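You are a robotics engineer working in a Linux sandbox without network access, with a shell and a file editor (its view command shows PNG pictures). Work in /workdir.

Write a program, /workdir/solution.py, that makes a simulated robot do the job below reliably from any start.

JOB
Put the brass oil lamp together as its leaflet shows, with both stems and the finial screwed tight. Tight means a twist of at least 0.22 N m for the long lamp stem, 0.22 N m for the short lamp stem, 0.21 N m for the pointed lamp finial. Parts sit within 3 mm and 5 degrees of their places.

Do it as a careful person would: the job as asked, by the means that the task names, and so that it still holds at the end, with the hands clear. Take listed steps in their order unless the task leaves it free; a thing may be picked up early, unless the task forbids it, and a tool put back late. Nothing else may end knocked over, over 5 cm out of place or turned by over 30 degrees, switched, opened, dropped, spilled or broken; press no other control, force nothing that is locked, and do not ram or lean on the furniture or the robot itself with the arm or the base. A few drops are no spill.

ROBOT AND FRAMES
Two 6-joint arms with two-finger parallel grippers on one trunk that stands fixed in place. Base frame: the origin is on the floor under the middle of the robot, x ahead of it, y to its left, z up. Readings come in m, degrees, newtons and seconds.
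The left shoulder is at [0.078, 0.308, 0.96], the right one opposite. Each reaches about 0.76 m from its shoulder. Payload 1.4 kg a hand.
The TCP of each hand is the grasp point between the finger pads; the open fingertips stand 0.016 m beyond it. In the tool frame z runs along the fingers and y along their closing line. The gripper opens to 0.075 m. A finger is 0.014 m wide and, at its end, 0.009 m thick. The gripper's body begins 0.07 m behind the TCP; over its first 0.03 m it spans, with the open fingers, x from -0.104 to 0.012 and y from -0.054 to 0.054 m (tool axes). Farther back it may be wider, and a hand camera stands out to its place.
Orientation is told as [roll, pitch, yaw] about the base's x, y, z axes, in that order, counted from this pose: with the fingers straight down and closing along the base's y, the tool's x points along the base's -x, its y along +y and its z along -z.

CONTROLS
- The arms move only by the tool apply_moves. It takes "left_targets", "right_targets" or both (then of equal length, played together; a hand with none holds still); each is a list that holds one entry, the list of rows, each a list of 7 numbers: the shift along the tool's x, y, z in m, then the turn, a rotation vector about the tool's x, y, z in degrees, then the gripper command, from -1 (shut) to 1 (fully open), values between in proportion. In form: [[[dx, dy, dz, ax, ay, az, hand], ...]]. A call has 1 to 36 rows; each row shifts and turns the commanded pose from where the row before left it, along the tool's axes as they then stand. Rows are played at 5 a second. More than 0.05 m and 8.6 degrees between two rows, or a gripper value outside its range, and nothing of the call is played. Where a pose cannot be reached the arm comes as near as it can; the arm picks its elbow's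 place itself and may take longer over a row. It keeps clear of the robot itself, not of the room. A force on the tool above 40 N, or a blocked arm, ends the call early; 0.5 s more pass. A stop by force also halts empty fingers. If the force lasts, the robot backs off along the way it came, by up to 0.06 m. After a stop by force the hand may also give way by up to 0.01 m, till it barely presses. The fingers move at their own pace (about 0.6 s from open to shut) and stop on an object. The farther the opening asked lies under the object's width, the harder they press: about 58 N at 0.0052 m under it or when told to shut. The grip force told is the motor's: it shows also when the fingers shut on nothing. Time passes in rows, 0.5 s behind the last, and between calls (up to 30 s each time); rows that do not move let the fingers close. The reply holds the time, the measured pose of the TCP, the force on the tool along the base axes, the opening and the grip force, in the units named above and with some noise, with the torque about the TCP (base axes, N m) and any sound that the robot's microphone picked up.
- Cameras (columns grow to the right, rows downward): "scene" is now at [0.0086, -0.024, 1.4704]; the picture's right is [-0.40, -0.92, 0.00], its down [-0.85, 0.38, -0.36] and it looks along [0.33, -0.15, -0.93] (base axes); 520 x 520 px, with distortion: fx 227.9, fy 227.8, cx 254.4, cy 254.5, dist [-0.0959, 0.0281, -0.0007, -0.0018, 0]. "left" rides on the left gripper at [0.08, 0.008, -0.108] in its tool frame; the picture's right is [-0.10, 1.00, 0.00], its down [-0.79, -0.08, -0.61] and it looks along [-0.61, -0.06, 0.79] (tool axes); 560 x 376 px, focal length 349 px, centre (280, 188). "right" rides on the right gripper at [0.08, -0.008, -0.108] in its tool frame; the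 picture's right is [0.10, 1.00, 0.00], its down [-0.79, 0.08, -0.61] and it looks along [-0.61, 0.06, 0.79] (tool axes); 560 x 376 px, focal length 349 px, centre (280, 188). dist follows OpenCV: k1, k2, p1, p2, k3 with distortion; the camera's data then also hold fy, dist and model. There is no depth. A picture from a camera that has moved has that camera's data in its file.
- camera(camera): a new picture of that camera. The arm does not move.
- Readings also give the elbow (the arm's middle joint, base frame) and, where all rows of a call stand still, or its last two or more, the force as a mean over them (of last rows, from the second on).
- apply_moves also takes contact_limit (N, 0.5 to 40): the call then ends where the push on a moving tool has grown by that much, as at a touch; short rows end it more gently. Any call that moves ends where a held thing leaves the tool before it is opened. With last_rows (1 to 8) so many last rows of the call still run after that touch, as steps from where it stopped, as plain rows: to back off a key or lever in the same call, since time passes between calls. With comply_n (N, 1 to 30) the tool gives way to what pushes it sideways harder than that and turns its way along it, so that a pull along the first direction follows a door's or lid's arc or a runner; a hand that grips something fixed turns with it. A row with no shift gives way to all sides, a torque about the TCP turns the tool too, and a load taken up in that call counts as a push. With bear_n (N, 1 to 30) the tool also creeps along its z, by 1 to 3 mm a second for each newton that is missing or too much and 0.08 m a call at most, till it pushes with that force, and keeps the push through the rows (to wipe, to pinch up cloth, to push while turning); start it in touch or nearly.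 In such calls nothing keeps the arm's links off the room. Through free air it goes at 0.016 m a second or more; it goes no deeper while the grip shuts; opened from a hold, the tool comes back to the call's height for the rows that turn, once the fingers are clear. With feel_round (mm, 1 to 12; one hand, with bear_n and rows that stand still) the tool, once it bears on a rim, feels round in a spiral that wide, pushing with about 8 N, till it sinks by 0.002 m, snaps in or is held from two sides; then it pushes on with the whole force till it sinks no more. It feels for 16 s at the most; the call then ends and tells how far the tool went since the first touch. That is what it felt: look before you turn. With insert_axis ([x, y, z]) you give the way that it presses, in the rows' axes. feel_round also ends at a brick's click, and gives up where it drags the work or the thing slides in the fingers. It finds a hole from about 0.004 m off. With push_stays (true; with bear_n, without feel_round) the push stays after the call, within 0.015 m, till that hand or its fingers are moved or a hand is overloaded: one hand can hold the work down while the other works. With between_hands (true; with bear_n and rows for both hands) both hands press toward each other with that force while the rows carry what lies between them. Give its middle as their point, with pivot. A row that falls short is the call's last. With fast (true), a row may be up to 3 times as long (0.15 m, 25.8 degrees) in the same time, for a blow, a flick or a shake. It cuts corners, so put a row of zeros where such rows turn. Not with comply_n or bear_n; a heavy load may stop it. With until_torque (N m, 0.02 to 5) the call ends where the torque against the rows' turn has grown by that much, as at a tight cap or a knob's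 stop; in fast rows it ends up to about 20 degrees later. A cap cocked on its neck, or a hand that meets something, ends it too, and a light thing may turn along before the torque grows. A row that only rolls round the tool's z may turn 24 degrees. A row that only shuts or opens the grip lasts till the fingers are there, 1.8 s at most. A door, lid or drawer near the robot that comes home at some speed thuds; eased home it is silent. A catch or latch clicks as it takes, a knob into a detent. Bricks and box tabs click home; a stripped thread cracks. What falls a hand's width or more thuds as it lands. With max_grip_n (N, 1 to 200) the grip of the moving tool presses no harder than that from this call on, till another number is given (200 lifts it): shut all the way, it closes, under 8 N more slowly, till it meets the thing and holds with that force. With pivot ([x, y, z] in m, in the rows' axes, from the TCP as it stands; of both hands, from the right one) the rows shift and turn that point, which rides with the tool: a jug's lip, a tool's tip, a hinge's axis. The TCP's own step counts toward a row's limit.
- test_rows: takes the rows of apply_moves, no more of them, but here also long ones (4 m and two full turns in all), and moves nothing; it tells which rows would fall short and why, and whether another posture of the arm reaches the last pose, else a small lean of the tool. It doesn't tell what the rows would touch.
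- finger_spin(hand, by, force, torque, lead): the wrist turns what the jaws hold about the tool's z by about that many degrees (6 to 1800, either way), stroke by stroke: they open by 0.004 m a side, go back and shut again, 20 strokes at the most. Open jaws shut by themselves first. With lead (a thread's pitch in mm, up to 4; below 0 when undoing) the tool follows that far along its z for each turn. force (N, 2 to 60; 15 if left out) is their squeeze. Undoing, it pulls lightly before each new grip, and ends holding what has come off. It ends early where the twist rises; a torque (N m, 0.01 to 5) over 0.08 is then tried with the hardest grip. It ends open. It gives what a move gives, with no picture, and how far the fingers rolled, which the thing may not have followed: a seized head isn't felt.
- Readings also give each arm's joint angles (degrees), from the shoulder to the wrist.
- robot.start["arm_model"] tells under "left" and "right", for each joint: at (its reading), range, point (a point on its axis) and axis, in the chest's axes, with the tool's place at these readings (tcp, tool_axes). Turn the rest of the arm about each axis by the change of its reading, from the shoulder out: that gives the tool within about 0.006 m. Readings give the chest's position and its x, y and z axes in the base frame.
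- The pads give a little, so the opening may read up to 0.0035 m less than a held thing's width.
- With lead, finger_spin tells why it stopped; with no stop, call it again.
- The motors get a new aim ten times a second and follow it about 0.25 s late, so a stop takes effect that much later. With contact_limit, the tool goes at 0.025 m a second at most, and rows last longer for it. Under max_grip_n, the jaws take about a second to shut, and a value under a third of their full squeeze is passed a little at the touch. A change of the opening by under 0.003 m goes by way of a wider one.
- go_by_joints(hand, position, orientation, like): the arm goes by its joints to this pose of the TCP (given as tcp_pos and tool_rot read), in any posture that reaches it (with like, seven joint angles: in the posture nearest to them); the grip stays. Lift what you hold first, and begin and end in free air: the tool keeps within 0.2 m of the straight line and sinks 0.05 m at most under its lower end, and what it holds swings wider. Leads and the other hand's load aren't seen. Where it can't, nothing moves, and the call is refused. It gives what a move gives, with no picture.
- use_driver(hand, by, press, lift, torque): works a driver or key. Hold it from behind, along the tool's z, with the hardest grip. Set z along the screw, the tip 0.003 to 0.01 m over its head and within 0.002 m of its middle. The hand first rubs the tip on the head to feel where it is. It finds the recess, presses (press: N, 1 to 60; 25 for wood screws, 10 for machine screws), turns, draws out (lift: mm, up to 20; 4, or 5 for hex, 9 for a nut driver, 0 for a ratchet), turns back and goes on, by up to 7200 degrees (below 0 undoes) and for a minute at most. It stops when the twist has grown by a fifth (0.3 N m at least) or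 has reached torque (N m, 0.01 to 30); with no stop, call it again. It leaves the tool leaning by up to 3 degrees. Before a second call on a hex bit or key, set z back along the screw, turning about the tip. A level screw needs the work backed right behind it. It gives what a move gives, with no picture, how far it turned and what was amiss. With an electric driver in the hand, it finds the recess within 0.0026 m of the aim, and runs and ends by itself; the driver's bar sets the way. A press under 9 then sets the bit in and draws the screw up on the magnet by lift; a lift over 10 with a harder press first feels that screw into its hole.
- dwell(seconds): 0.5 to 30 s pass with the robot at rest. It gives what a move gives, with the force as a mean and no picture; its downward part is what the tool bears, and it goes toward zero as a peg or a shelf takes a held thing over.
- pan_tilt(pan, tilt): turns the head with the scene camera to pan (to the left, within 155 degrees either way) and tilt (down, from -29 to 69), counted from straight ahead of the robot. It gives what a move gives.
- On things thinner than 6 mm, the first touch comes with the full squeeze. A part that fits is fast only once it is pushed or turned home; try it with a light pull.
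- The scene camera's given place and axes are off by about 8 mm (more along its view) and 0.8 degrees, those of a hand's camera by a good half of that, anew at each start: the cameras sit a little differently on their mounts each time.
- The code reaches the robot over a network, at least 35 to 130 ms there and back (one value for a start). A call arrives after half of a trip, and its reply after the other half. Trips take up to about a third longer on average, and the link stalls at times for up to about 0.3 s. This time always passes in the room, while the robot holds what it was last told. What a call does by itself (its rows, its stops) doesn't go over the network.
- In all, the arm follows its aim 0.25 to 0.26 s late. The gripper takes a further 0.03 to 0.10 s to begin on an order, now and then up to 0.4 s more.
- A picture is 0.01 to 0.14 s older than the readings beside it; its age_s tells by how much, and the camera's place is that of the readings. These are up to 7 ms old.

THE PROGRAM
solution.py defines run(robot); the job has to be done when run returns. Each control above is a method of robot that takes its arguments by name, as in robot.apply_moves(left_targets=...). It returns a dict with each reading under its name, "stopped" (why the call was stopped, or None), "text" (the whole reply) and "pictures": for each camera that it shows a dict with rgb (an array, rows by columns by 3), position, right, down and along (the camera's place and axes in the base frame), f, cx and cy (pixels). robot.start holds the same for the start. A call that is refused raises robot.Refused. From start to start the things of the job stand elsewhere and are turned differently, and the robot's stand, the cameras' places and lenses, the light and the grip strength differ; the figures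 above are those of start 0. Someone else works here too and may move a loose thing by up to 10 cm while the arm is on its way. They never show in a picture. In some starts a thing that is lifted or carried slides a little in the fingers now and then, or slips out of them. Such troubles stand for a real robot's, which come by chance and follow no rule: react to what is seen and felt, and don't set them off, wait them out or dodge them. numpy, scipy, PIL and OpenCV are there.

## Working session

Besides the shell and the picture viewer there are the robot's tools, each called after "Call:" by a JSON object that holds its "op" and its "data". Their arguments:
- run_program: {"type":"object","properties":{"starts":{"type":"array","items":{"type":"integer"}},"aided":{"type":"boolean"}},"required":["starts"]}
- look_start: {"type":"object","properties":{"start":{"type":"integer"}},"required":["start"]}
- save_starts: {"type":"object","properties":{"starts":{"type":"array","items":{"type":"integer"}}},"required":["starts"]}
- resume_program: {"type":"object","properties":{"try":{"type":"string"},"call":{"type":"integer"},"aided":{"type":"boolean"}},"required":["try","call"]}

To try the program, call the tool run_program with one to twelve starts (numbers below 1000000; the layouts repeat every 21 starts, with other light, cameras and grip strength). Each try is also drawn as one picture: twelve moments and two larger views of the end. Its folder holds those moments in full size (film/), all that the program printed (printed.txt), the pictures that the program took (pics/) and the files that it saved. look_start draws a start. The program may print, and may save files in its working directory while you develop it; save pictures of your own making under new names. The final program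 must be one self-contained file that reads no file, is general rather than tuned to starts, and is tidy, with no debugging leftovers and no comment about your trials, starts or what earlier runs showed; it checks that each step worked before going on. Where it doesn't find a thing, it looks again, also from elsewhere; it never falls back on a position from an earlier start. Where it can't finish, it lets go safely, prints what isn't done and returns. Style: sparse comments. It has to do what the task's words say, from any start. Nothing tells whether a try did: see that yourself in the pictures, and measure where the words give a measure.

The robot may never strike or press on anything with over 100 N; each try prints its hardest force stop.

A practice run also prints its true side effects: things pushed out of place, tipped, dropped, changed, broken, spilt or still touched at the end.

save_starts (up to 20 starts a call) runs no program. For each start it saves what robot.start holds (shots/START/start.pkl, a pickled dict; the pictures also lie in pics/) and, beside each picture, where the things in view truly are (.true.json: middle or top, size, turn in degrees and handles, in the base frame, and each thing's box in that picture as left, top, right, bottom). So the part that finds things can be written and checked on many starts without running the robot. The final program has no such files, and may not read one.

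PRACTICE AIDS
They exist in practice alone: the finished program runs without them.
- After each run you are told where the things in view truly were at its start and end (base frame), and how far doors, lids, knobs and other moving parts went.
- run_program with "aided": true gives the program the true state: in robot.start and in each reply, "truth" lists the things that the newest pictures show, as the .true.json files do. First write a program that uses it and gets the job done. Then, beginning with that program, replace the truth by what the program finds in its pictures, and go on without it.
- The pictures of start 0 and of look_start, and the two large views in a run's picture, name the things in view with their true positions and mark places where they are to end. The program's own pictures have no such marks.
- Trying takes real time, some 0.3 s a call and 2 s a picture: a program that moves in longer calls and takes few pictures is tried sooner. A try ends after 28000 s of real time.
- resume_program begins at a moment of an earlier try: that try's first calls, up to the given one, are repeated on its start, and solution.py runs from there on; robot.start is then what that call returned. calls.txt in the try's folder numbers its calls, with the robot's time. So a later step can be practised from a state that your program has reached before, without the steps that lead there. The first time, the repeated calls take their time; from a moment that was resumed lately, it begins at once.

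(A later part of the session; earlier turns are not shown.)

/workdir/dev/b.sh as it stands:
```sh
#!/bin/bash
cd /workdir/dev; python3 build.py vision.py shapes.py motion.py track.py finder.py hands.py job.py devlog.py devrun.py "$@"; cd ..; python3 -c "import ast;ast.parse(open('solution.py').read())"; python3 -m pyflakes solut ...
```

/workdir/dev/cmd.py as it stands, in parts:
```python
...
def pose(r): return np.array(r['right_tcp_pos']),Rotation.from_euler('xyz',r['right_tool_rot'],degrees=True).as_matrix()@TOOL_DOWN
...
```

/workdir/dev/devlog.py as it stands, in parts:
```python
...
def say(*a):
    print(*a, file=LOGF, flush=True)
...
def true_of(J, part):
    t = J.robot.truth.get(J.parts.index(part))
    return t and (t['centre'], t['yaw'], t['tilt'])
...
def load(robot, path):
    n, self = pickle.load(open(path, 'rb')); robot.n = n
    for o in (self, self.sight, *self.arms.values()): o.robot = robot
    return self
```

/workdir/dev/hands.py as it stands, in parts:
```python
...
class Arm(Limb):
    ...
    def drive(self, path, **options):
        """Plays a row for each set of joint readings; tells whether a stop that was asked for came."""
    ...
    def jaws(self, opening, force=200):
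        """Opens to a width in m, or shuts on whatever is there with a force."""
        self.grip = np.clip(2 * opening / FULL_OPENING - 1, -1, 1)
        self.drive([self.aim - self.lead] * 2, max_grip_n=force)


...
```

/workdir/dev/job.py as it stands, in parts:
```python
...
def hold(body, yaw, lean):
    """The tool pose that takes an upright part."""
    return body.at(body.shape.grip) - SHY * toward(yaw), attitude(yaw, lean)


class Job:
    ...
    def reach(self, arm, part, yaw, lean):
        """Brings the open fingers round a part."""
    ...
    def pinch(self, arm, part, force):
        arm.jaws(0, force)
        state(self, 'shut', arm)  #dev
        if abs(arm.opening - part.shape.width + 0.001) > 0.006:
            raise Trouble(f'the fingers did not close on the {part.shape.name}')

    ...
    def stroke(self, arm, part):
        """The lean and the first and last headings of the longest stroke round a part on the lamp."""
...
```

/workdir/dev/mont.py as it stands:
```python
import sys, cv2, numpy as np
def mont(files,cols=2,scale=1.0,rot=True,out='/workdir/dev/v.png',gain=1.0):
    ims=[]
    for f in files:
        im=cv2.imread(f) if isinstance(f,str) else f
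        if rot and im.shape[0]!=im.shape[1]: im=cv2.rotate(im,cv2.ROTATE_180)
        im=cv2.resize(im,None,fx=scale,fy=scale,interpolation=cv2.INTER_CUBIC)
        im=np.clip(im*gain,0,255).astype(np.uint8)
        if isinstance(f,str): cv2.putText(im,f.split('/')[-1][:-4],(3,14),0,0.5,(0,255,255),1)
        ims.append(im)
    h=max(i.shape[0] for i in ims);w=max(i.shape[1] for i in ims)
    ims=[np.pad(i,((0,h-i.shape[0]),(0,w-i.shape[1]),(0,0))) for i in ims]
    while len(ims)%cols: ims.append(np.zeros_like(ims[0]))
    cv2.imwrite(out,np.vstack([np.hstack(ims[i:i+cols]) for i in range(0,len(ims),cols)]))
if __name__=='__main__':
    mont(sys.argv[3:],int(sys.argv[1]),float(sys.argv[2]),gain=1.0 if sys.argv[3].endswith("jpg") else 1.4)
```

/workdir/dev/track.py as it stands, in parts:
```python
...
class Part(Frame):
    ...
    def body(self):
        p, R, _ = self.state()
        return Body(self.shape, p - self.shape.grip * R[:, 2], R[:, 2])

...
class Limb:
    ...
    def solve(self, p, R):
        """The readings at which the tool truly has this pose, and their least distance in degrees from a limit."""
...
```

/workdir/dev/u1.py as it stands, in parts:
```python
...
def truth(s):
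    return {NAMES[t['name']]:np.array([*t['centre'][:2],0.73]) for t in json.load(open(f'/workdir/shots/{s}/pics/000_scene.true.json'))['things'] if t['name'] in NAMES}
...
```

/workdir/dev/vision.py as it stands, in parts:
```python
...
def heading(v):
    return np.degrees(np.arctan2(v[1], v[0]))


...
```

View /workdir/runs/020_start0/film.png

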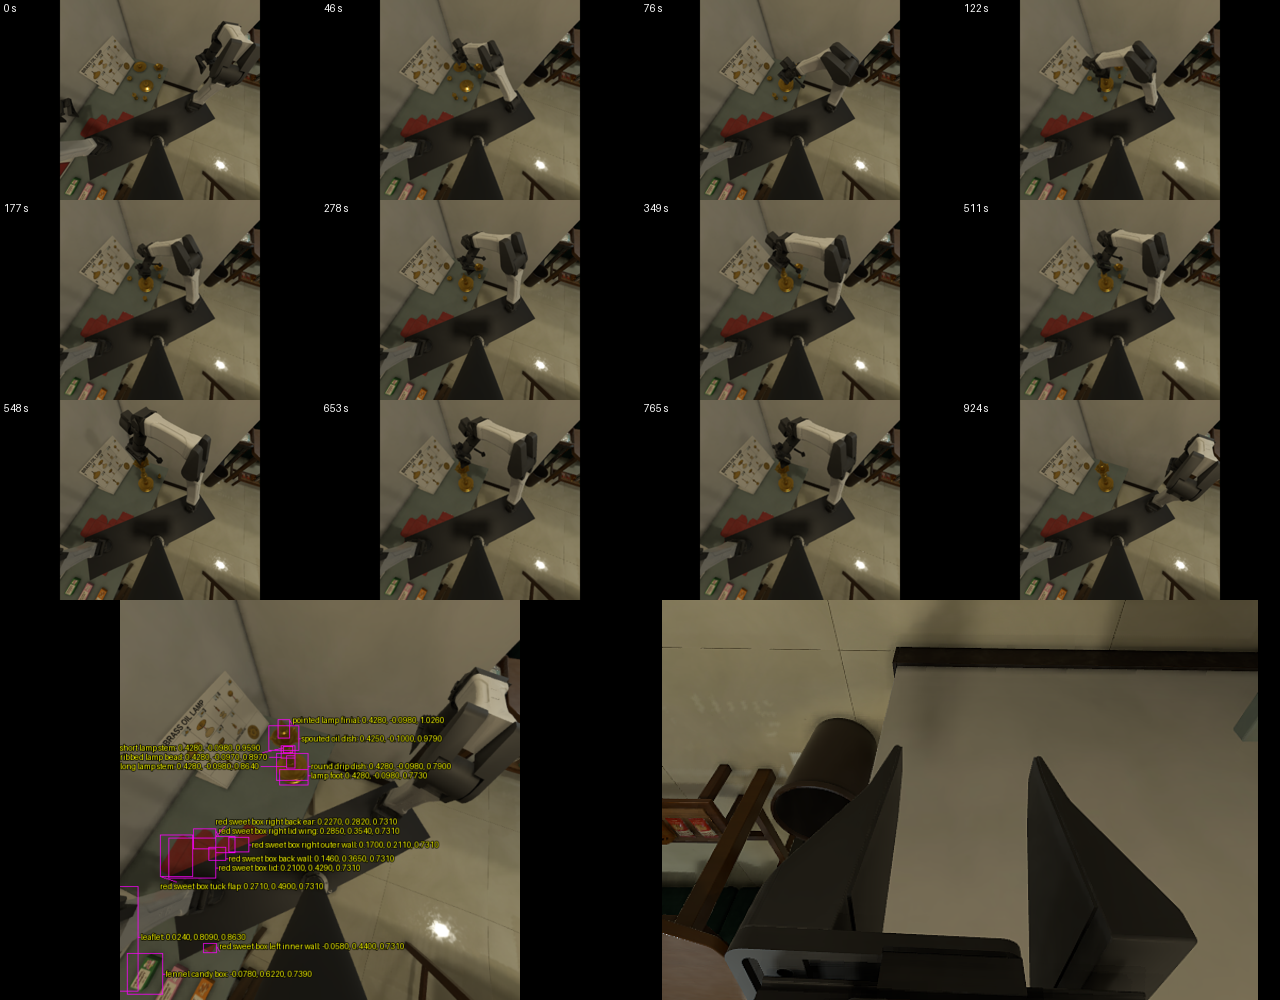

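```bash
cd /workdir/runs/020_start0; grep -vE "look|in hand|shut" log.txt | cut -c1-200 | sed -n '8,150p'
```

```text
CHECKPOINT drip 15
pick drip dish right 0 35
   TAP [1.3 0.  2.7] [ 1.  -0.2 -1.6] [-1.7 -1.1  7.5]
   TAP [0.5 0.7 3.4] [-0.6 -0.1 -5.3] [-0.3  0.   0.8]
   IN? [-0.2  0.2 -7.4] [-0.7  0.  -1. ] ([0.428, -0.098, 0.823], -32.0, 0)
[40] seated h -0.4 t=73 tcp [422.6 -96.9 804.3] aim- [ 0.2  0.6 -1.6] [-0.1  0.1  0.1] F [-2.  -2.4  3. ] M [-0.05, 0.21, 0.04] op 30.7 g 57.8
   seat -0.6
CHECKPOINT long 43
pick long stem right 0 25
   TAP [-0.5  0.4  2.1] [-1.3  0.2 -1.4] [1.8 1.3 6.3]
   TAP [-0.7 -0.4  2.1] [-0.2 -0.3 -5. ] [-0.2  0.4 -0.1]
   IN? [ 0.9 -0.4 -8.5] [ 0.2  0.7 -3.1] ([0.428, -0.098, 0.868], 112.0, 0)
screw right 35 94.26217350060497 -35.73782649939503
[77] turned 130 130 t=120 tcp [424.2 -94.4 883.8] aim- [-0.9  1.1  0.9] [ 0.2  0.3 -0.8] F [-1.8 -4.  -0.1] M [-0.13, 0.32, 0.06] op 33.4 g 25.2
   h 3.1 ([0.428, -0.098, 0.868], -17.0, 0) ([0.428, -0.098, 0.773], -47.0, 0)
[84] turned 130 260 t=137 tcp [422.3 -92.1 884. ] aim- [ 1.2 -1.3  0.3] [-0.3 -0.9 -0. ] F [-6.1 -6.5  0.2] M [0.3, -0.2, 0.08] op 33.4 g 28.4
   h 2.6 ([0.428, -0.098, 0.867], -147.0, 0) ([0.428, -0.098, 0.773], -47.0, 0)
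[90] turned 130 390 t=152 tcp [423.2 -93.1 884.3] aim- [ 0.2 -0.3 -0.6] [-0.2 -0.2 -0.8] F [-1.4 -3.2 -0.5] M [-0.2, 0.21, 0.05] op 33.0 g 27.5
   h 2.1 ([0.429, -0.098, 0.867], 84.0, 0) ([0.429, -0.098, 0.773], -47.0, 0)
[96] turned 130 520 t=167 tcp [422.9 -92.9 883.7] aim- [ 0.5 -0.4 -0.4] [-0.1 -0.5 -0.6] F [-4.8 -4.2 -0.2] M [-0.01, -0.07, 0.04] op 33.2 g 28.6
   h 1.7 ([0.429, -0.098, 0.867], -45.0, 0) ([0.429, -0.098, 0.773], -47.0, 0)
[102] turned 130 650 t=182 tcp [422.9 -92.9 883.3] aim- [ 0.6 -0.4 -0.5] [ 0.  -0.2 -0.8] F [-2.9 -4.4 -0.2] M [-0.02, 0.18, 0.08] op 33.2 g 28.3
   h 1.2 ([0.429, -0.098, 0.866], -175.0, 0) ([0.429, -0.098, 0.773], -47.0, 0)
[108] turned 130 780 t=197 tcp [423.1 -92.6 881.8] aim- [ 0.3 -0.7  0.4] [-0.1 -0.6 -0.3] F [-2.8 -4.4  0.1] M [0.03, 0.0, 0.07] op 33.4 g 23.8
   h 0.6 ([0.428, -0.098, 0.866], 55.0, 0) ([0.428, -0.098, 0.773], -47.0, 0)
[114] turned 130 910 t=212 tcp [422.5 -92.6 882.7] aim- [ 0.9 -0.7 -1. ] [ 0.1 -0.4 -0.2] F [-2.9 -6.3 -0.1] M [0.17, 0.02, 0.05] op 32.9 g 25.8
   h 0.3 ([0.428, -0.098, 0.865], -73.0, 0) ([0.428, -0.098, 0.773], -47.0, 0)
[120] turned 130 1040 t=227 tcp [423.5 -93.1 882. ] aim- [-0.2  0.  -0.8] [ 0.3 -0.4 -0.2] F [-5.8 -7.2 -0.6] M [0.3, -0.35, 0.04] op 32.9 g 28.9
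   h -0.3 ([0.428, -0.098, 0.865], 156.0, 0) ([0.428, -0.098, 0.773], -47.0, 0)
[128] turned 130 1170 t=246 tcp [423.7 -93.2 881.8] aim- [-0.3  0.1 -1.1] [-0.  -0.2 -0.5] F [-4.4 -3.9  1.3] M [0.0, -0.07, 0.08] op 33.3 g 24.6
   h -0.8 ([0.429, -0.098, 0.864], 26.0, 0) ([0.429, -0.098, 0.773], -47.0, 0)
  [134] apply_moves stopped: stopped in row 19 (right hand): the torque grew by the amount asked; the commanded pose is now the measured one
[134] turned 102 1272 t=261 tcp [423.  -95.3 881.6] aim- [0.8 3.3 2.9] [ 0.5 -0.4 -0.4] F [2.4 3.7 1.8] M [-0.14, 0.07, -0.26] op 33.5 g 25.0
   h -1.0 ([0.429, -0.098, 0.864], -76.0, 0) ([0.429, -0.098, 0.773], -47.0, 0)
  [140] apply_moves stopped: stopped in row 4 (right hand): the torque grew by the amount asked; the commanded pose is now the measured one
[140] turned 4 1302 t=272 tcp [424.7 -96.2 879.3] aim- [1.  0.9 0. ] [ 0.3 -0.1  0.6] F [-2.8 -0.1 -0.2] M [0.09, -0.11, -0.04] op 33.2 g 25.4
[141] still t=273 tcp [424.8 -96.1 879.3] aim- [0.9 0.9 0. ] [ 0.3 -0.1  0.6] F [-3.9 -1.8 -0.4] M [0.07, -0.14, -0.05] op 33.2 g 25.1
   h -1.0 ([0.429, -0.098, 0.864], -78.0, 0) ([0.429, -0.098, 0.773], -47.0, 0)
   seat -1.3
CHECKPOINT bead 146
pick bead right 35 35
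   TAP [0.1 0.4 4.1] [-0.8 -0.4 -4.1] [ 0.   0.9 -1.6]
   IN? [-0.4  0.4 -7.6] [-0.7 -0.5 -0.9] ([0.428, -0.098, 0.932], -39.0, 2)
[169] seated h 0.2 t=309 tcp [424.1 -96.6 907.2] aim- [ 0.3  0.2 -2.2] [-0.2  0.1  0.3] F [-0.8 -0.7 -0.4] M [-0.02, 0.1, 0.0] op 49.0 g 57.9
   seat -0.6
CHECKPOINT short 172
pick short stem right 0 25
   TAP [0.5 0.  3. ] [-1.2 -0.4 -1.6] [2.9 1.3 5.1]
   TAP [-1.7  0.7  2.2] [-2.2 -0.1 -1.6] [3.1 1.4 5.8]
   TAP [-1.5 -0.2  2. ] [-1.4 -0.6 -1.8] [3.2 1.7 5.9]
   TAP [ 0.3 -0.1  2.1] [ 0.5  0.1 -4.8] [ 2.1  0.9 -0.5]
   IN? [ 1.6 -0.1 -6.9] [ 0.1  0.2 -2. ] ([0.428, -0.098, 0.965], -156.0, 0)
screw right 40 94.31151375786135 -35.68848624213866
[210] turned 130 130 t=366 tcp [425.1 -92.9 967.3] aim- [-2.1  2.9 -0.2] [ 0.6  0.7 -0.3] F [-3.3 -7.2 -0.6] M [-0.08, -0.08, 0.08] op 33.7 g 25.4
   h 3.3 ([0.428, -0.098, 0.963], 74.0, 0) ([0.428, -0.098, 0.773], -47.0, 0)
[215] turned 130 260 t=380 tcp [425.4 -93.3 968.1] aim- [-1.   1.8 -1.3] [ 0.5  0.6 -0.5] F [-2.4 -4.9  0. ] M [-0.02, 0.22, 0.08] op 33.5 g 27.3
   h 2.9 ([0.428, -0.098, 0.962], -55.0, 0) ([0.428, -0.098, 0.773], -47.0, 0)
[220] turned 130 390 t=394 tcp [425.3 -93.1 967.3] aim- [-0.8  1.4 -0.9] [ 0.3  0.3 -0.2] F [-3.7 -6.1 -0.5] M [0.07, -0.08, 0.1] op 33.0 g 28.1
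   h 2.4 ([0.428, -0.098, 0.962], 176.0, 0) ([0.428, -0.098, 0.773], -47.0, 0)
[226] turned 130 520 t=408 tcp [424.6 -92.9 966.1] aim- [-0.4  1.2 -0.3] [ 0.1  0.1 -0.3] F [-3.2 -7.3 -1.3] M [0.08, -0.11, 0.08] op 33.0 g 28.4
   h 2.0 ([0.428, -0.098, 0.962], 45.0, 0) ([0.428, -0.098, 0.773], -47.0, 0)
[231] turned 130 650 t=422 tcp [425.1 -92.8 967. ] aim- [-0.5  1.1 -1.5] [ 0.3  0.1 -0.4] F [-4.5 -7.7 -0.2] M [0.28, 0.06, 0.08] op 33.2 g 24.9
   h 1.4 ([0.428, -0.098, 0.961], -85.0, 0) ([0.428, -0.098, 0.773], -47.0, 0)
[237] turned 130 780 t=436 tcp [424.7 -92.7 965.7] aim- [-0.3  0.9 -0.8] [ 0.2  0.  -0. ] F [-1.6 -4.5  0.6] M [0.27, 0.01, 0.04] op 33.3 g 28.7
   h 0.9 ([0.428, -0.098, 0.961], 145.0, 0) ([0.428, -0.098, 0.773], -47.0, 0)
[243] turned 130 910 t=451 tcp [424.3 -92.8 965.1] aim- [-0.5  1.6 -0.6] [ 0.6  0.1 -0.3] F [-4.  -6.1  0.6] M [0.07, -0.05, 0.1] op 32.9 g 28.0
   h 0.5 ([0.428, -0.098, 0.96], 16.0, 0) ([0.428, -0.098, 0.773], -47.0, 0)
[250] turned 130 1040 t=468 tcp [424.1 -92.4 962.8] aim- [0.4 0.4 1.2] [ 0.1 -0.3 -0.5] F [-2.8 -6.   0.3] M [0.09, 0.08, 0.05] op 32.8 g 28.3
   h 0.1 ([0.428, -0.098, 0.96], -113.0, 0) ([0.428, -0.098, 0.773], -47.0, 0)
[256] turned 130 1170 t=483 tcp [425.  -92.8 964.8] aim- [-0.8  0.6 -1.2] [ 0.4  0.1 -0.2] F [-2.8 -7.   0.5] M [0.05, 0.02, 0.05] op 33.2 g 24.7
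   h -0.5 ([0.428, -0.098, 0.959], 116.0, 0) ([0.428, -0.098, 0.773], -47.0, 0)
  [262] apply_moves stopped: stopped in row 19 (right hand): the torque grew by the amount asked; the commanded pose is now the measured one
[262] turned 100 1270 t=499 tcp [425.4 -95.3 965.2] aim- [0.1 1.3 2.2] [ 0.5 -0.6 -0.4] F [3.6 3.4 1.5] M [-0.14, 0.08, -0.22] op 33.5 g 28.8
   h -0.8 ([0.428, -0.098, 0.959], 15.0, 0) ([0.428, -0.098, 0.773], -47.0, 0)
  [268] apply_moves stopped: stopped in row 3 (right hand): the torque grew by the amount asked; the commanded pose is now the measured one
[268] turned 1 1300 t=509 tcp [425.8 -94.3 963.6] aim- [-0.5  1.2  0.3] [0.  0.2 0.6] F [-6.2 -0.6  0. ] M [0.12, -0.2, -0.1] op 32.9 g 28.4
[269] still t=510 tcp [425.8 -94.3 963.6] aim- [-0.5  1.2  0.3] [0.  0.2 0.7] F [-3.8 -0.7  0.5] M [0.17, -0.14, -0.06] op 32.9 g 28.5
   h -0.9 ([0.428, -0.098, 0.959], 13.0, 0) ([0.428, -0.098, 0.773], -47.0, 0)
   seat -1.0
CHECKPOINT oil 274
pick oil dish right 0 25
  [279] TRUE MOVE spouted oil dish [0.574, -0.291, 0.745] [0.56, -0.241, 0.745] 0
      miss oil dish [  4.1 109. ] False
TROUBLE the oil dish has been moved
pick oil dish right 0 25
   TAP [-0.7  0.2  2.6] [-1.4  0.4 -5.2] [5.5 2.6 0.1]
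   IN? [-1.1  0.  -8.2] [ 5.   2.1 -0.1] ([0.425, -0.1, 1.012], -47.0, 1)
[306] seated h -0.4 t=560 tcp [421.5 -97.7 992.7] aim- [ 0.8  1.2 -1.6] [-0.1  0.3  0.2] F [4.  2.4 4.4] M [-0.06, 0.14, 0.0] op 30.5 g 57.9
   seat 0.2
CHECKPOINT finial 309
pick finial right 0 25
   TAP [0.4 0.8 0.5] [ 0.8 -0.1 -4. ] [5.6 3.4 1.5]
   IN? [ 1.6  0.  -5.4] [6.  2.1 4.7] ([0.428, -0.098, 1.033], 147.0, 0)
screw right 45 84.48000225345925 -25.519997746540756
[342] turned 110 110 t=615 tcp [ 421.4  -92.7 1025.7] aim- [-0.2  0.6 -0.8] [-0.1  0.1 -0.3] F [-3.1 -5.7 -0.5] M [-0.1, -0.02, 0.13] op 31.4 g 26.5
   h 6.8 ([0.428, -0.098, 1.033], 38.0, 0) ([0.428, -0.098, 0.773], -47.0, 0)
[348] turned 110 220 t=630 tcp [ 422.1  -93.8 1024.4] aim- [0.5 0.3 0.3] [-0.2  0.  -0.7] F [1.3 1.5 4.1] M [0.01, 0.01, 0.05] op 30.4 g 29.0
   h 6.4 ([0.428, -0.098, 1.033], -70.0, 0) ([0.428, -0.098, 0.773], -47.0, 0)
[356] turned 110 330 t=646 tcp [ 422.2  -92.8 1025.7] aim- [ 0.6 -0.8 -1.4] [-0.6  0.3 -0.8] F [-1.4 -3.3  0.3] M [-0.06, 0.13, 0.11] op 31.5 g 27.3
   h 6.0 ([0.428, -0.098, 1.032], 180.0, 0) ([0.428, -0.098, 0.773], -47.0, 0)
[362] turned 110 440 t=660 tcp [ 421.7  -92.7 1024. ] aim- [ 1.  -0.9 -0.1] [-0.2 -0.3 -0.9] F [ 0.1 -1.9  0. ] M [0.11, 0.07, 0.13] op 31.3 g 25.8
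   h 5.6 ([0.428, -0.098, 1.032], 71.0, 0) ([0.428, -0.098, 0.773], -47.0, 0)
[369] turned 110 550 t=674 tcp [ 423.2  -94.  1024.3] aim- [-0.4  0.9 -0.7] [-0.4  0.3 -1.2] F [-3.2 -4.9  0.6] M [-0.1, -0.02, 0.09] op 30.6 g 28.6
   h 5.3 ([0.428, -0.098, 1.032], -39.0, 0) ([0.428, -0.098, 0.773], -47.0, 0)
[376] turned 110 660 t=689 tcp [ 421.5  -92.6 1023.1] aim- [ 1.  -0.3  0.1] [-0.6  0.2 -0.9] F [-3.1 -4.9 -0.5] M [-0.08, 0.12, 0.14] op 31.4 g 27.7
   h 4.9 ([0.428, -0.098, 1.031], -148.0, 0) ([0.428, -0.098, 0.773], -47.0, 0)
[383] turned 110 770 t=704 tcp [ 422.4  -93.5 1023.3] aim- [ 0.4  0.6 -0.4] [-0.2  0.5 -0.9] F [-4.  -5.6  0.8] M [-0.11, 0.04, 0.11] op 31.1 g 25.4
   h 4.4 ([0.428, -0.098, 1.031], 105.0, 0) ([0.428, -0.098, 0.773], -47.0, 0)
[390] turned 110 880 t=719 tcp [ 421.2  -92.1 1023.4] aim- [ 1.6 -0.5 -1. ] [-0.9  0.3 -0.9] F [ 0.6 -2.1  0.3] M [0.03, 0.09, 0.08] op 31.2 g 25.4
   h 4.1 ([0.428, -0.098, 1.03], -7.0, 0) ([0.428, -0.098, 0.773], -47.0, 0)
[396] turned 110 990 t=732 tcp [ 421.5  -92.8 1020.6] aim- [1.1 0.  1.5] [-0.6 -0.5 -0.9] F [-4.  -5.1 -0.3] M [0.05, -0.04, 0.09] op 31.5 g 26.3
   h 3.7 ([0.428, -0.098, 1.03], -116.0, 0) ([0.428, -0.098, 0.773], -47.0, 0)
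[402] turned 110 1100 t=747 tcp [ 422.8  -92.9 1022. ] aim- [-0.4  0.7 -0.4] [-0.2  0.2 -1. ] F [-4.5 -5.  -0.2] M [0.01, -0.06, 0.13] op 30.5 g 24.5
   h 3.3 ([0.428, -0.098, 1.03], 139.0, 0) ([0.428, -0.098, 0.773], -47.0, 0)
[408] turned 110 1210 t=760 tcp [ 422.   -92.2 1020.8] aim- [ 0.8 -0.4  0.5] [-0.6 -0.1 -0.8] F [-4.  -5.6  0.9] M [0.11, 0.03, 0.11] op 31.1 g 27.0
   h 2.9 ([0.428, -0.098, 1.029], 29.0, 0) ([0.428, -0.098, 0.773], -47.0, 0)
[415] turned 110 1320 t=774 tcp [ 421.8  -92.3 1019.9] aim- [ 1.1 -0.2  1. ] [-0.5 -0.3 -0.9] F [-3.2 -6.3 -1.3] M [0.05, -0.05, 0.08] op 31.5 g 27.5
   h 2.5 ([0.428, -0.098, 1.029], -79.0, 0) ([0.428, -0.098, 0.773], -47.0, 0)
[421] turned 110 1430 t=788 tcp [ 422.3  -92.4 1020.6] aim- [ 0.5 -0.2 -0.1] [-0.4 -0.3 -0.7] F [-3.3 -6.3  0.3] M [0.22, 0.02, 0.1] op 30.7 g 28.8
   h 2.2 ([0.428, -0.098, 1.029], 170.0, 0) ([0.428, -0.098, 0.773], -47.0, 0)
[428] turned 110 1540 t=803 tcp [ 422.7  -92.8 1021.1] aim- [ 0.1  0.2 -1. ] [-0.6  0.6 -0.5] F [-3.3 -6.7 -0.5] M [-0.06, 0.06, 0.13] op 31.5 g 26.7
   h 1.7 ([0.428, -0.098, 1.028], 61.0, 0) ([0.428, -0.098, 0.773], -47.0, 0)
[435] turned 110 1650 t=817 tcp [ 422.2  -92.8 1019.9] aim- [ 0.6  0.3 -0.2] [-0.3  0.1 -1. ] F [-3.4 -6.1 -0.2] M [-0.11, 0.04, 0.11] op 31.2 g 26.7
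   h 1.4 ([0.428, -0.098, 1.028], -48.0, 0) ([0.428, -0.098, 0.773], -47.0, 0)
[442] turned 110 1760 t=832 tcp [ 422.2  -92.7 1020. ] aim- [ 0.6  0.1 -0.8] [-0.7  0.4 -0.8] F [-4.9 -5.6 -0.6] M [0.13, -0.14, 0.12] op 30.5 g 24.5
   h 1.0 ([0.428, -0.098, 1.027], -159.0, 0) ([0.428, -0.098, 0.773], -47.0, 0)
[451] turned 110 1870 t=850 tcp [ 422.4  -93.  1021.4] aim- [ 0.3  0.6 -2.4] [-0.9  1.  -0.7] F [-4.  -5.6  0.2] M [-0.12, 0.07, 0.12] op 31.4 g 27.3
   h 0.6 ([0.428, -0.098, 1.027], 92.0, 0) ([0.428, -0.098, 0.773], -47.0, 0)
[457] turned 110 1980 t=864 tcp [ 421.8  -92.5 1018.4] aim- [ 0.8 -0.1  0.1] [-0.5 -0.4 -1.4] F [ 2.3 -0.2  0.6] M [-0.08, 0.12, 0.07] op 31.1 g 27.2
   h 0.2 ([0.428, -0.098, 1.027], -14.0, 0) ([0.428, -0.098, 0.773], -47.0, 0)
[464] turned 110 2090 t=878 tcp [ 422.5  -93.  1020.1] aim- [ 0.3  0.8 -2. ] [-0.8  0.5 -0.6] F [-4.  -6.7  0.2] M [0.11, -0.07, 0.09] op 30.9 g 26.7
   h -0.2 ([0.428, -0.098, 1.026], -126.0, 0) ([0.428, -0.098, 0.773], -47.0, 0)
[470] turned 110 2200 t=892 tcp [ 421.9  -92.9 1018. ] aim- [ 0.8  0.5 -0.3] [-0.4  0.1 -1.3] F [ 1.1 -1.4  0.7] M [-0.04, 0.04, 0.11] op 30.7 g 28.6
   h -0.5 ([0.428, -0.098, 1.026], 139.0, 0) ([0.428, -0.098, 0.773], -47.0, 0)
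  [476] apply_moves stopped: stopped in row 3 (right hand): the torque grew by the amount asked; the commanded pose is now the measured one
[476] turned 2 2230 t=901 tcp [ 423.9  -97.4 1018. ] aim- [ 2.9 -0.3  1.6] [ 0.4 -0.   0. ] F [-6.   0.2  0. ] M [-0.05, 0.0, -0.16] op 31.1 g 27.6
   h -0.4 ([0.428, -0.098, 1.026], 135.0, 0) ([0.428, -0.098, 0.773], -47.0, 0)
  [481] apply_moves stopped: stopped in row 20 (right hand): the torque grew by the amount asked; the commanded pose is now the measured one
[481] turned 34 2264 t=913 tcp [ 424.5  -93.  1019.2] aim- [0. 0. 0.] [0. 0. 0.] F [-3.1 -0.7 -0.1] M [0.15, 0.01, 0.06] op 30.9 g 28.5
[482] still t=914 tcp [ 424.5  -93.  1019.2] aim- [0. 0. 0.] [0. 0. 0.] F [-1.7 -1.   1.1] M [0.14, -0.02, 0.05] op 30.9 g 29.1
   h -0.5 ([0.428, -0.098, 1.026], 128.0, 0) ([0.428, -0.098, 0.773], -47.0, 0)
   seat -1.0
```

```bash
cd /workdir/dev; cat > e1.py <<'EOF'
def main(robot):
    J = load(robot, '/workdir/runs/020_start0/bead.pkl'); part = J.parts[2]; arm = J.arms['right']
    lean, first, last = J.stroke(arm, part); yaw = first - 50
    J.reach(arm, part, yaw, lean); J.pinch(arm, part, 40); say(robot.truth[2])
    def step(by):
        nonlocal yaw
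        p, R = hold(part.body(), np.array([yaw + by] * 3), lean); yaw += by
        arm.drive(arm.solve(p, R)[0])
        say('STEP %.0f hand %.1f' % (yaw, heading(arm.pose()[1][:, 2])), 'Mz', arm.reading['moment'].tolist(), 'F', arm.reading['force'], 'true', true_of(J, part)[1], true_of(J, J.foot)[1], true_of(J, J.parts[1])[1])
        return arm.reading['moment'][2]
    for k in range(18): step(2)
    for k in range(30):
        if step(-2) > 0.5: break
    for k in range(16): step(2)
    arm.jaws(0.054)
    for k in range(5): step(-2)
EOF
./b.sh e1.py
```

```text
(no output)
```

Call:
{"op": "resume_program", "data": {"try": "020_start0", "call": 146, "aided": true}}

```text
start 0: the program ran to its end; ended at 356 s after 71 calls; force stops 0; side effects: none; picture: runs/021_start0/film.png
truly, at the start (base frame, m): lamp foot middle [0.428, -0.098, 0.773], turned -47.0 degrees; round drip dish middle [0.667, -0.116, 0.744], turned -44.0 degrees; ribbed lamp bead middle [0.567, 0.025, 0.745], turned 0.0 degrees; spouted oil dish middle [0.574, -0.291, 0.745], turned -67.0 degrees; long lamp stem middle [0.349, 0.032, 0.79], turned 133.0 degrees; short lamp stem middle [0.3, -0.039, 0.777], turned -137.0 degrees; pointed lamp finial middle [0.468, -0.249, 0.762], turned 125.0 degrees; red sweet box tuck flap middle [0.271, 0.49, 0.731], turned to -0.0 degrees (shut 90.0, open 0.0); red sweet box lid middle [0.21, 0.429, 0.731], turned to -0.0 degrees (shut 90.0, open 0.0); red sweet box right lid wing middle [0.285, 0.354, 0.731], turned to 0.0 degrees (shut 90.0, open 0.0); red sweet box back wall middle [0.146, 0.365, 0.731], turned to -0.0 degrees (shut 90.0, open 0.0); red sweet box right back ear middle [0.227, 0.282, 0.731], turned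 to 0.0 degrees (shut 90.0, open 0.0); red sweet box right outer wall middle [0.17, 0.211, 0.731], turned to -0.0 degrees (shut 90.0, open 0.0); red sweet box right wall top middle [0.196, 0.186, 0.731], turned to 0.0 degrees (shut 90.0, open 0.0); red sweet box right inner wall middle [0.221, 0.161, 0.731], turned to 0.0 degrees (shut 90.0, open 0.0); red sweet box left inner wall middle [-0.058, 0.44, 0.731], turned to 0.0 degrees (shut 90.0, open 0.0)
truly, at the end (base frame, m): lamp foot middle [0.429, -0.098, 0.773], turned -47.0 degrees; round drip dish middle [0.428, -0.098, 0.79], turned -32.0 degrees; ribbed lamp bead middle [0.567, 0.025, 0.745], turned 0.0 degrees; spouted oil dish middle [0.574, -0.291, 0.745], turned -67.0 degrees; long lamp stem middle [0.429, -0.098, 0.864], turned -55.0 degrees; short lamp stem middle [0.3, -0.039, 0.777], turned -137.0 degrees; pointed lamp finial middle [0.468, -0.249, 0.762], turned 125.0 degrees; red sweet box lid middle [0.21, 0.429, 0.731], turned to -0.0 degrees (shut 90.0, open 0.0); red sweet box tuck flap middle [0.271, 0.49, 0.731], turned to -0.0 degrees (shut 90.0, open 0.0); red sweet box back wall middle [0.146, 0.365, 0.731], turned to -0.0 degrees (shut 90.0, open 0.0); red sweet box right lid wing middle [0.285, 0.354, 0.731], turned to 0.0 degrees (shut 90.0, open 0.0); red sweet box right back ear middle [0.227, 0.282, 0.731], turned to 0.0 degrees (shut 90.0, open 0.0); leaflet middle [0.682, 0.131, 0.863], turned -46.0 degrees; red sweet box left inner wall middle [-0.058, 0.44, 0.731], turned to 0.0 degrees (shut 90.0, open 0.0); red sweet box right inner wall middle [0.221, 0.161, 0.731], turned to 0.0 degrees (shut 90.0, open 0.0); fennel candy box middle [-0.078, 0.622, 0.739], turned -40.0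 degrees
truly, parts that move: red sweet box tuck flap turns from 90 (shut) to 0 (open) degrees: -0 at the start, -0 to -0 on the way, -0 at the end; red sweet box lid turns from 90 (shut) to 0 (open) degrees: -0 at the start, -0 to -0 on the way, -0 at the end; red sweet box right lid wing turns from 90 (shut) to 0 (open) degrees: 0 at the start, 0 to 0 on the way, 0 at the end; red sweet box back wall turns from 90 (shut) to 0 (open) degrees: -0 at the start, -0 to -0 on the way, -0 at the end; red sweet box right back ear turns from 90 (shut) to 0 (open) degrees: 0 at the start, 0 to 0 on the way, 0 at the end; red sweet box right outer wall turns from 90 (shut) to 0 (open) degrees: -0 at the start, -0 to -0 on the way, -0 at the end; red sweet box right wall top turns from 90 (shut) to 0 (open) degrees: 0 at the start, 0 to 0 on the way, 0 at the end; red sweet box right inner wall turns from 90 (shut) to 0 (open) degrees: 0 at the start, 0 to 0 on the way, 0 at the end
```

```bash
cd /workdir/runs/021_start0; grep -E "STEP|name" log.txt | cut -c1-400
```

```text
{'name': 'long lamp stem', 'centre': [0.429, -0.098, 0.864], 'size': [0.034, 0.034, 0.12], 'yaw': -78.0, 'tilt': 0, 'foot_top_z': [0.804, 0.924]}
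STEP 46 hand 44.6 Mz [0.09, -0.03, -0.18] F [-3.4  0.  -1.1] true -78.0 -47.0 -32.0
STEP 48 hand 46.3 Mz [0.06, 0.04, -0.27] F [-4.4 -0.3 -0.3] true -76.0 -47.0 -32.0
STEP 50 hand 48.3 Mz [0.02, 0.08, -0.27] F [-4.3 -1.3  0.5] true -74.0 -47.0 -32.0
STEP 52 hand 50.8 Mz [0.11, -0.05, -0.23] F [-4.9 -2.3 -0.2] true -72.0 -47.0 -32.0
STEP 54 hand 53.2 Mz [0.13, 0.0, -0.08] F [-4.3 -1.4  0.4] true -69.0 -47.0 -32.0
STEP 56 hand 55.4 Mz [0.1, 0.06, -0.05] F [-4.8 -1.7  0.5] true -67.0 -47.0 -32.0
STEP 58 hand 57.0 Mz [0.1, 0.21, -0.09] F [-5.2 -1.1 -0.3] true -66.0 -47.0 -32.0
STEP 60 hand 58.9 Mz [0.11, 0.21, -0.07] F [-3.2 -1.8  0.1] true -64.0 -47.0 -32.0
STEP 62 hand 60.9 Mz [0.03, 0.27, -0.05] F [-2.3 -0.1 -0.2] true -62.0 -47.0 -32.0
STEP 64 hand 63.3 Mz [0.17, 0.06, -0.12] F [-4.8 -1.8 -0.4] true -59.0 -47.0 -32.0
STEP 66 hand 65.4 Mz [0.11, 0.04, -0.06] F [-5.3 -1.2  0.5] true -57.0 -47.0 -32.0
STEP 68 hand 67.6 Mz [0.0, -0.22, -0.12] F [-6.  -2.9  1.8] true -55.0 -47.0 -32.0
STEP 70 hand 69.6 Mz [-0.03, -0.17, -0.11] F [-5.4 -0.9  1.6] true -53.0 -47.0 -32.0
STEP 72 hand 72.1 Mz [0.03, -0.27, -0.06] F [-5.8 -2.1  2.2] true -50.0 -47.0 -32.0
STEP 74 hand 73.7 Mz [-0.05, 0.08, -0.03] F [-3.1 -1.4  1.8] true -49.0 -47.0 -32.0
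STEP 76 hand 75.4 Mz [0.14, 0.01, -0.09] F [-4.5 -1.8  1.3] true -47.0 -47.0 -32.0
STEP 78 hand 77.9 Mz [-0.2, 0.03, -0.09] F [0.  0.7 3.7] true -45.0 -47.0 -32.0
STEP 80 hand 79.8 Mz [0.03, 0.03, -0.08] F [-4.7 -1.2  2.4] true -43.0 -47.0 -32.0
STEP 78 hand 79.0 Mz [-0.07, -0.02, 0.06] F [ 2.  -0.5  3.5] true -44.0 -47.0 -32.0
STEP 76 hand 77.2 Mz [-0.11, -0.17, 0.05] F [ 3.7 -0.5  3.6] true -46.0 -47.0 -32.0
STEP 74 hand 75.5 Mz [-0.03, -0.27, 0.01] F [3.2 0.4 2.8] true -47.0 -47.0 -32.0
STEP 72 hand 72.8 Mz [0.18, -0.2, 0.05] F [-4.7 -2.1  0.6] true -50.0 -47.0 -32.0
STEP 70 hand 71.1 Mz [-0.08, -0.09, 0.0] F [3.3 0.6 3.6] true -52.0 -47.0 -32.0
STEP 68 hand 69.2 Mz [0.14, -0.36, 0.08] F [-0.4 -1.1  0.4] true -54.0 -47.0 -32.0
STEP 66 hand 66.9 Mz [-0.05, -0.04, 0.07] F [ 3.6 -1.   2. ] true -56.0 -47.0 -32.0
STEP 64 hand 65.0 Mz [-0.03, -0.06, 0.11] F [2.6 0.3 2.4] true -58.0 -47.0 -32.0
STEP 62 hand 63.3 Mz [-0.07, 0.01, 0.09] F [4.  1.1 1.5] true -60.0 -47.0 -32.0
STEP 60 hand 61.0 Mz [-0.04, -0.03, 0.06] F [2.6 1.4 1.8] true -62.0 -47.0 -32.0
STEP 58 hand 59.3 Mz [-0.1, -0.05, 0.07] F [3.5 1.2 2. ] true -63.0 -47.0 -32.0
STEP 56 hand 57.2 Mz [-0.02, -0.13, 0.07] F [-1.  -0.2  0.1] true -65.0 -47.0 -32.0
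STEP 54 hand 55.4 Mz [0.01, -0.23, 0.03] F [ 2.  -0.1  1.9] true -67.0 -47.0 -32.0
STEP 52 hand 53.1 Mz [0.13, -0.09, 0.13] F [ 0.3 -0.2 -0.2] true -70.0 -47.0 -32.0
STEP 50 hand 51.5 Mz [0.0, 0.07, 0.15] F [3.1 0.2 2. ] true -71.0 -47.0 -32.0
STEP 48 hand 49.3 Mz [0.02, 0.11, 0.19] F [4.8 0.2 1.1] true -73.0 -47.0 -32.0
STEP 46 hand 47.3 Mz [0.1, 0.09, 0.25] F [ 3.9 -0.4  3.1] true -75.0 -47.0 -32.0
STEP 44 hand 45.7 Mz [0.16, 0.19, 0.35] F [ 4.6 -1.2  2.8] true -77.0 -47.0 -32.0
STEP 42 hand 43.7 Mz [0.13, 0.19, 0.36] F [4.5 0.3 1.7] true -78.0 -47.0 -32.0
STEP 40 hand 41.9 Mz [0.1, 0.17, 0.45] F [ 5.4 -0.2  0.9] true -80.0 -47.0 -32.0
STEP 38 hand 39.6 Mz [0.12, 0.16, 0.46] F [ 4.9 -0.4 -0.3] true -81.0 -47.0 -32.0
STEP 36 hand 37.9 Mz [0.07, 0.02, 0.53] F [ 3.7 -1.   0. ] true -82.0 -47.0 -32.0
STEP 38 hand 37.9 Mz [0.02, -0.21, 0.03] F [-4.  -1.1 -0.6] true -83.0 -47.0 -32.0
STEP 40 hand 38.3 Mz [-0.12, -0.24, -0.17] F [-4.4  0.   0.3] true -82.0 -47.0 -32.0
STEP 42 hand 40.2 Mz [-0.13, 0.11, -0.33] F [-0.8  1.1  1.9] true -82.0 -47.0 -32.0
STEP 44 hand 41.6 Mz [-0.02, -0.07, -0.45] F [-4.1 -0.5  1.1] true -81.0 -47.0 -32.0
STEP 46 hand 44.1 Mz [0.0, -0.03, -0.4] F [-4.9 -0.8 -0.3] true -79.0 -47.0 -32.0
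STEP 48 hand 46.0 Mz [0.03, 0.07, -0.3] F [-3.8 -0.2  0. ] true -77.0 -47.0 -32.0
STEP 50 hand 48.3 Mz [0.01, 0.07, -0.3] F [-4.6 -0.4  0.2] true -75.0 -47.0 -32.0
STEP 52 hand 50.4 Mz [0.14, 0.05, -0.24] F [-4.1 -0.2  0.1] true -73.0 -47.0 -32.0
STEP 54 hand 53.2 Mz [0.17, -0.05, -0.16] F [-5.1 -2.1  0. ] true -70.0 -47.0 -32.0
STEP 56 hand 55.1 Mz [0.13, 0.21, -0.13] F [-3.4 -0.8  0.3] true -68.0 -47.0 -32.0
STEP 58 hand 56.7 Mz [0.13, 0.25, -0.09] F [-3.4 -1.1 -0.7] true -66.0 -47.0 -32.0
STEP 60 hand 59.1 Mz [0.0, 0.21, -0.07] F [-1.6  0.5 -0.2] true -64.0 -47.0 -32.0
STEP 62 hand 61.4 Mz [-0.03, 0.14, -0.05] F [-3.6 -1.2  0.3] true -61.0 -47.0 -32.0
STEP 64 hand 63.2 Mz [-0.01, 0.08, -0.08] F [-3.6  0.2  0.5] true -60.0 -47.0 -32.0
STEP 66 hand 65.5 Mz [0.0, -0.14, -0.06] F [-4.8 -1.7  1.5] true -57.0 -47.0 -32.0
STEP 68 hand 67.6 Mz [0.01, -0.21, -0.12] F [-6.2 -2.8  1.8] true -55.0 -47.0 -32.0
STEP 66 hand 67.0 Mz [0.02, 0.06, 0.01] F [ 0.3 -0.8 -0.8] true -55.0 -47.0 -32.0
STEP 64 hand 64.7 Mz [-0.03, 0.04, 0.03] F [-0.6  0.1 -0.6] true -55.0 -47.0 -32.0
STEP 62 hand 62.5 Mz [0.01, -0.03, 0.06] F [ 1.4 -0.4 -2.7] true -55.0 -47.0 -32.0
STEP 60 hand 61.1 Mz [0.01, 0.03, 0.05] F [4.2 1.1 0. ] true -55.0 -47.0 -32.0
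STEP 58 hand 58.3 Mz [-0.04, 0.04, 0.03] F [ 3.6  0.8 -0.4] true -55.0 -47.0 -32.0
```

```bash
cd /workdir/dev; cat f1.py; sed -n 1,20p u1.py; ls ../shots | tr '\n' ' '
```

```text
from u1 import *
from hands import *
class Fake:
    def __init__(s,st): s.start=st
def world(s):
    st=pickle.load(open(f'/workdir/shots/{s}/start.pkl','rb'));E=Estimate();arms={h:Arm(Fake(st),h,E) for h in ('left','right')}
    S=Sight(None,E,arms);S.top.attach(None,0.73*UP,np.eye(3),1e-4,0.001);T=truth(s)
    for k,p in enumerate(S.parts):
        if k in T: S.stand(p,Body(p.shape,T[k]),0.001)
    S.in_room=Plan(np.ones(Plan.SIZE,bool));S.in_room.depth[:]=1
    return arms,S,Room(S),T
if __name__=='__main__':
  for s in range(21):
    arms,S,room,T=world(s);out=[]
    leans=np.arange(20,66,5);offs=np.arange(-90,91,5)
    for k,part in enumerate(S.parts):
        if k==0: continue
        if k not in T: out.append('   ?   ');continue
        sh=part.shape;h=sum(q.shape.seat for q in S.parts[:k]);res=''
        for arm in (arms['right'],arms['left']):
            lean,off=np.meshgrid(leans,offs,indexing='ij');op=min(0.075,sh.width+0.02)
            yaw=heading(T[k]-arm.chain.base)+off;R=attitude(yaw,lean);p=T[k]+sh.grip*UP-0.003*toward(yaw)
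            js=[arm.solve(p+d,R) for d in (0,-0.04*R[...,2],-0.09*R[...,2],0.03*UP)]
            sl=np.min([a[1] for a in js],0);gp=np.min([room.gaps(arm,a[0],op,part) for a in js],0)
            pick=(sl>2)&(gp>0.005)
            yaw=heading(T[0]-arm.chain.base)+off;R=attitude(yaw,lean);p=T[0]+(h+sh.grip)*UP-0.003*toward(yaw)
            js=[arm.solve(p+d,R) for d in (0,0.052*UP,-0.04*R[...,2])];m=np.min([a[1] for a in js],0)>3
            stroke=(js[0][1]>4).sum(1).max()*5
            ok=pick.any(1)&m.any(1)
            res+=arm.name[0].upper() if ok.any() else ('p' if pick.any() else ('b' if ((sl>2)).any() and k not in(1,5) else '-'))
            res+=('%3d'%stroke if sh.tight else ('m' if m.any() else '-'))
        out.append(res)
        part.put(S.parts[0],T[0]+h*UP,UP,1e-4,0.01)
    print('%2d'%s,'foot r %.2f'%np.linalg.norm((T[0]-arms['right'].chain.base)[:2]),'drip %.3f'%np.linalg.norm((T[1]-arms['right'].chain.base)[:2]),' | '.join(out))
import pickle,json,time,sys
from finder import *
from mont import mont
np.set_printoptions(precision=2,suppress=True,linewidth=190)
NAMES={'lamp foot':0,'round drip dish':1,'long lamp stem':2,'ribbed lamp bead':3,'short lamp stem':4,'spouted oil dish':5,'pointed lamp finial':6}
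def truth(s):
    return {NAMES[t['name']]:np.array([*t['centre'][:2],0.73]) for t in json.load(open(f'/workdir/shots/{s}/pics/000_scene.true.json'))['things'] if t['name'] in NAMES}
def draw(S,v,scale=1,gain=1.4):
    im=cv2.resize(np.clip(v.rgb[:,:,::-1]*gain+(v.hidden>0)[...,None]*[25,0,0],0,255).astype(np.uint8),None,fx=scale,fy=scale,interpolation=cv2.INTER_CUBIC)
    for part,(px,n,J) in S.outlines(v,[p for p in S.parts if p.known]).items():
        off,ok=v.edges(px,n,3)
        for p,o,k in zip(px,off,ok):
            q=np.round((p+0.5)*scale-0.5).astype(int)
            cv2.circle(im,tuple(map(int,q)),int(scale>=2),(0,255,0) if k and abs(o)<0.8 else ((255,255,0) if k else (0,0,255)),-1)
    return im
def setup(s):
    st=pickle.load(open(f'/workdir/shots/{s}/start.pkl','rb'));E=Estimate();arms={h:Limb(st,h,E) for h in ('left','right')}
    return st,E,arms,Sight(None,E,arms)
if __name__=='__main__':
  for s in (0,3,10,20):
0 1 10 11 12 13 14 15 16 17 18 19 2 20 3 4 5 6 7 8 9 
```

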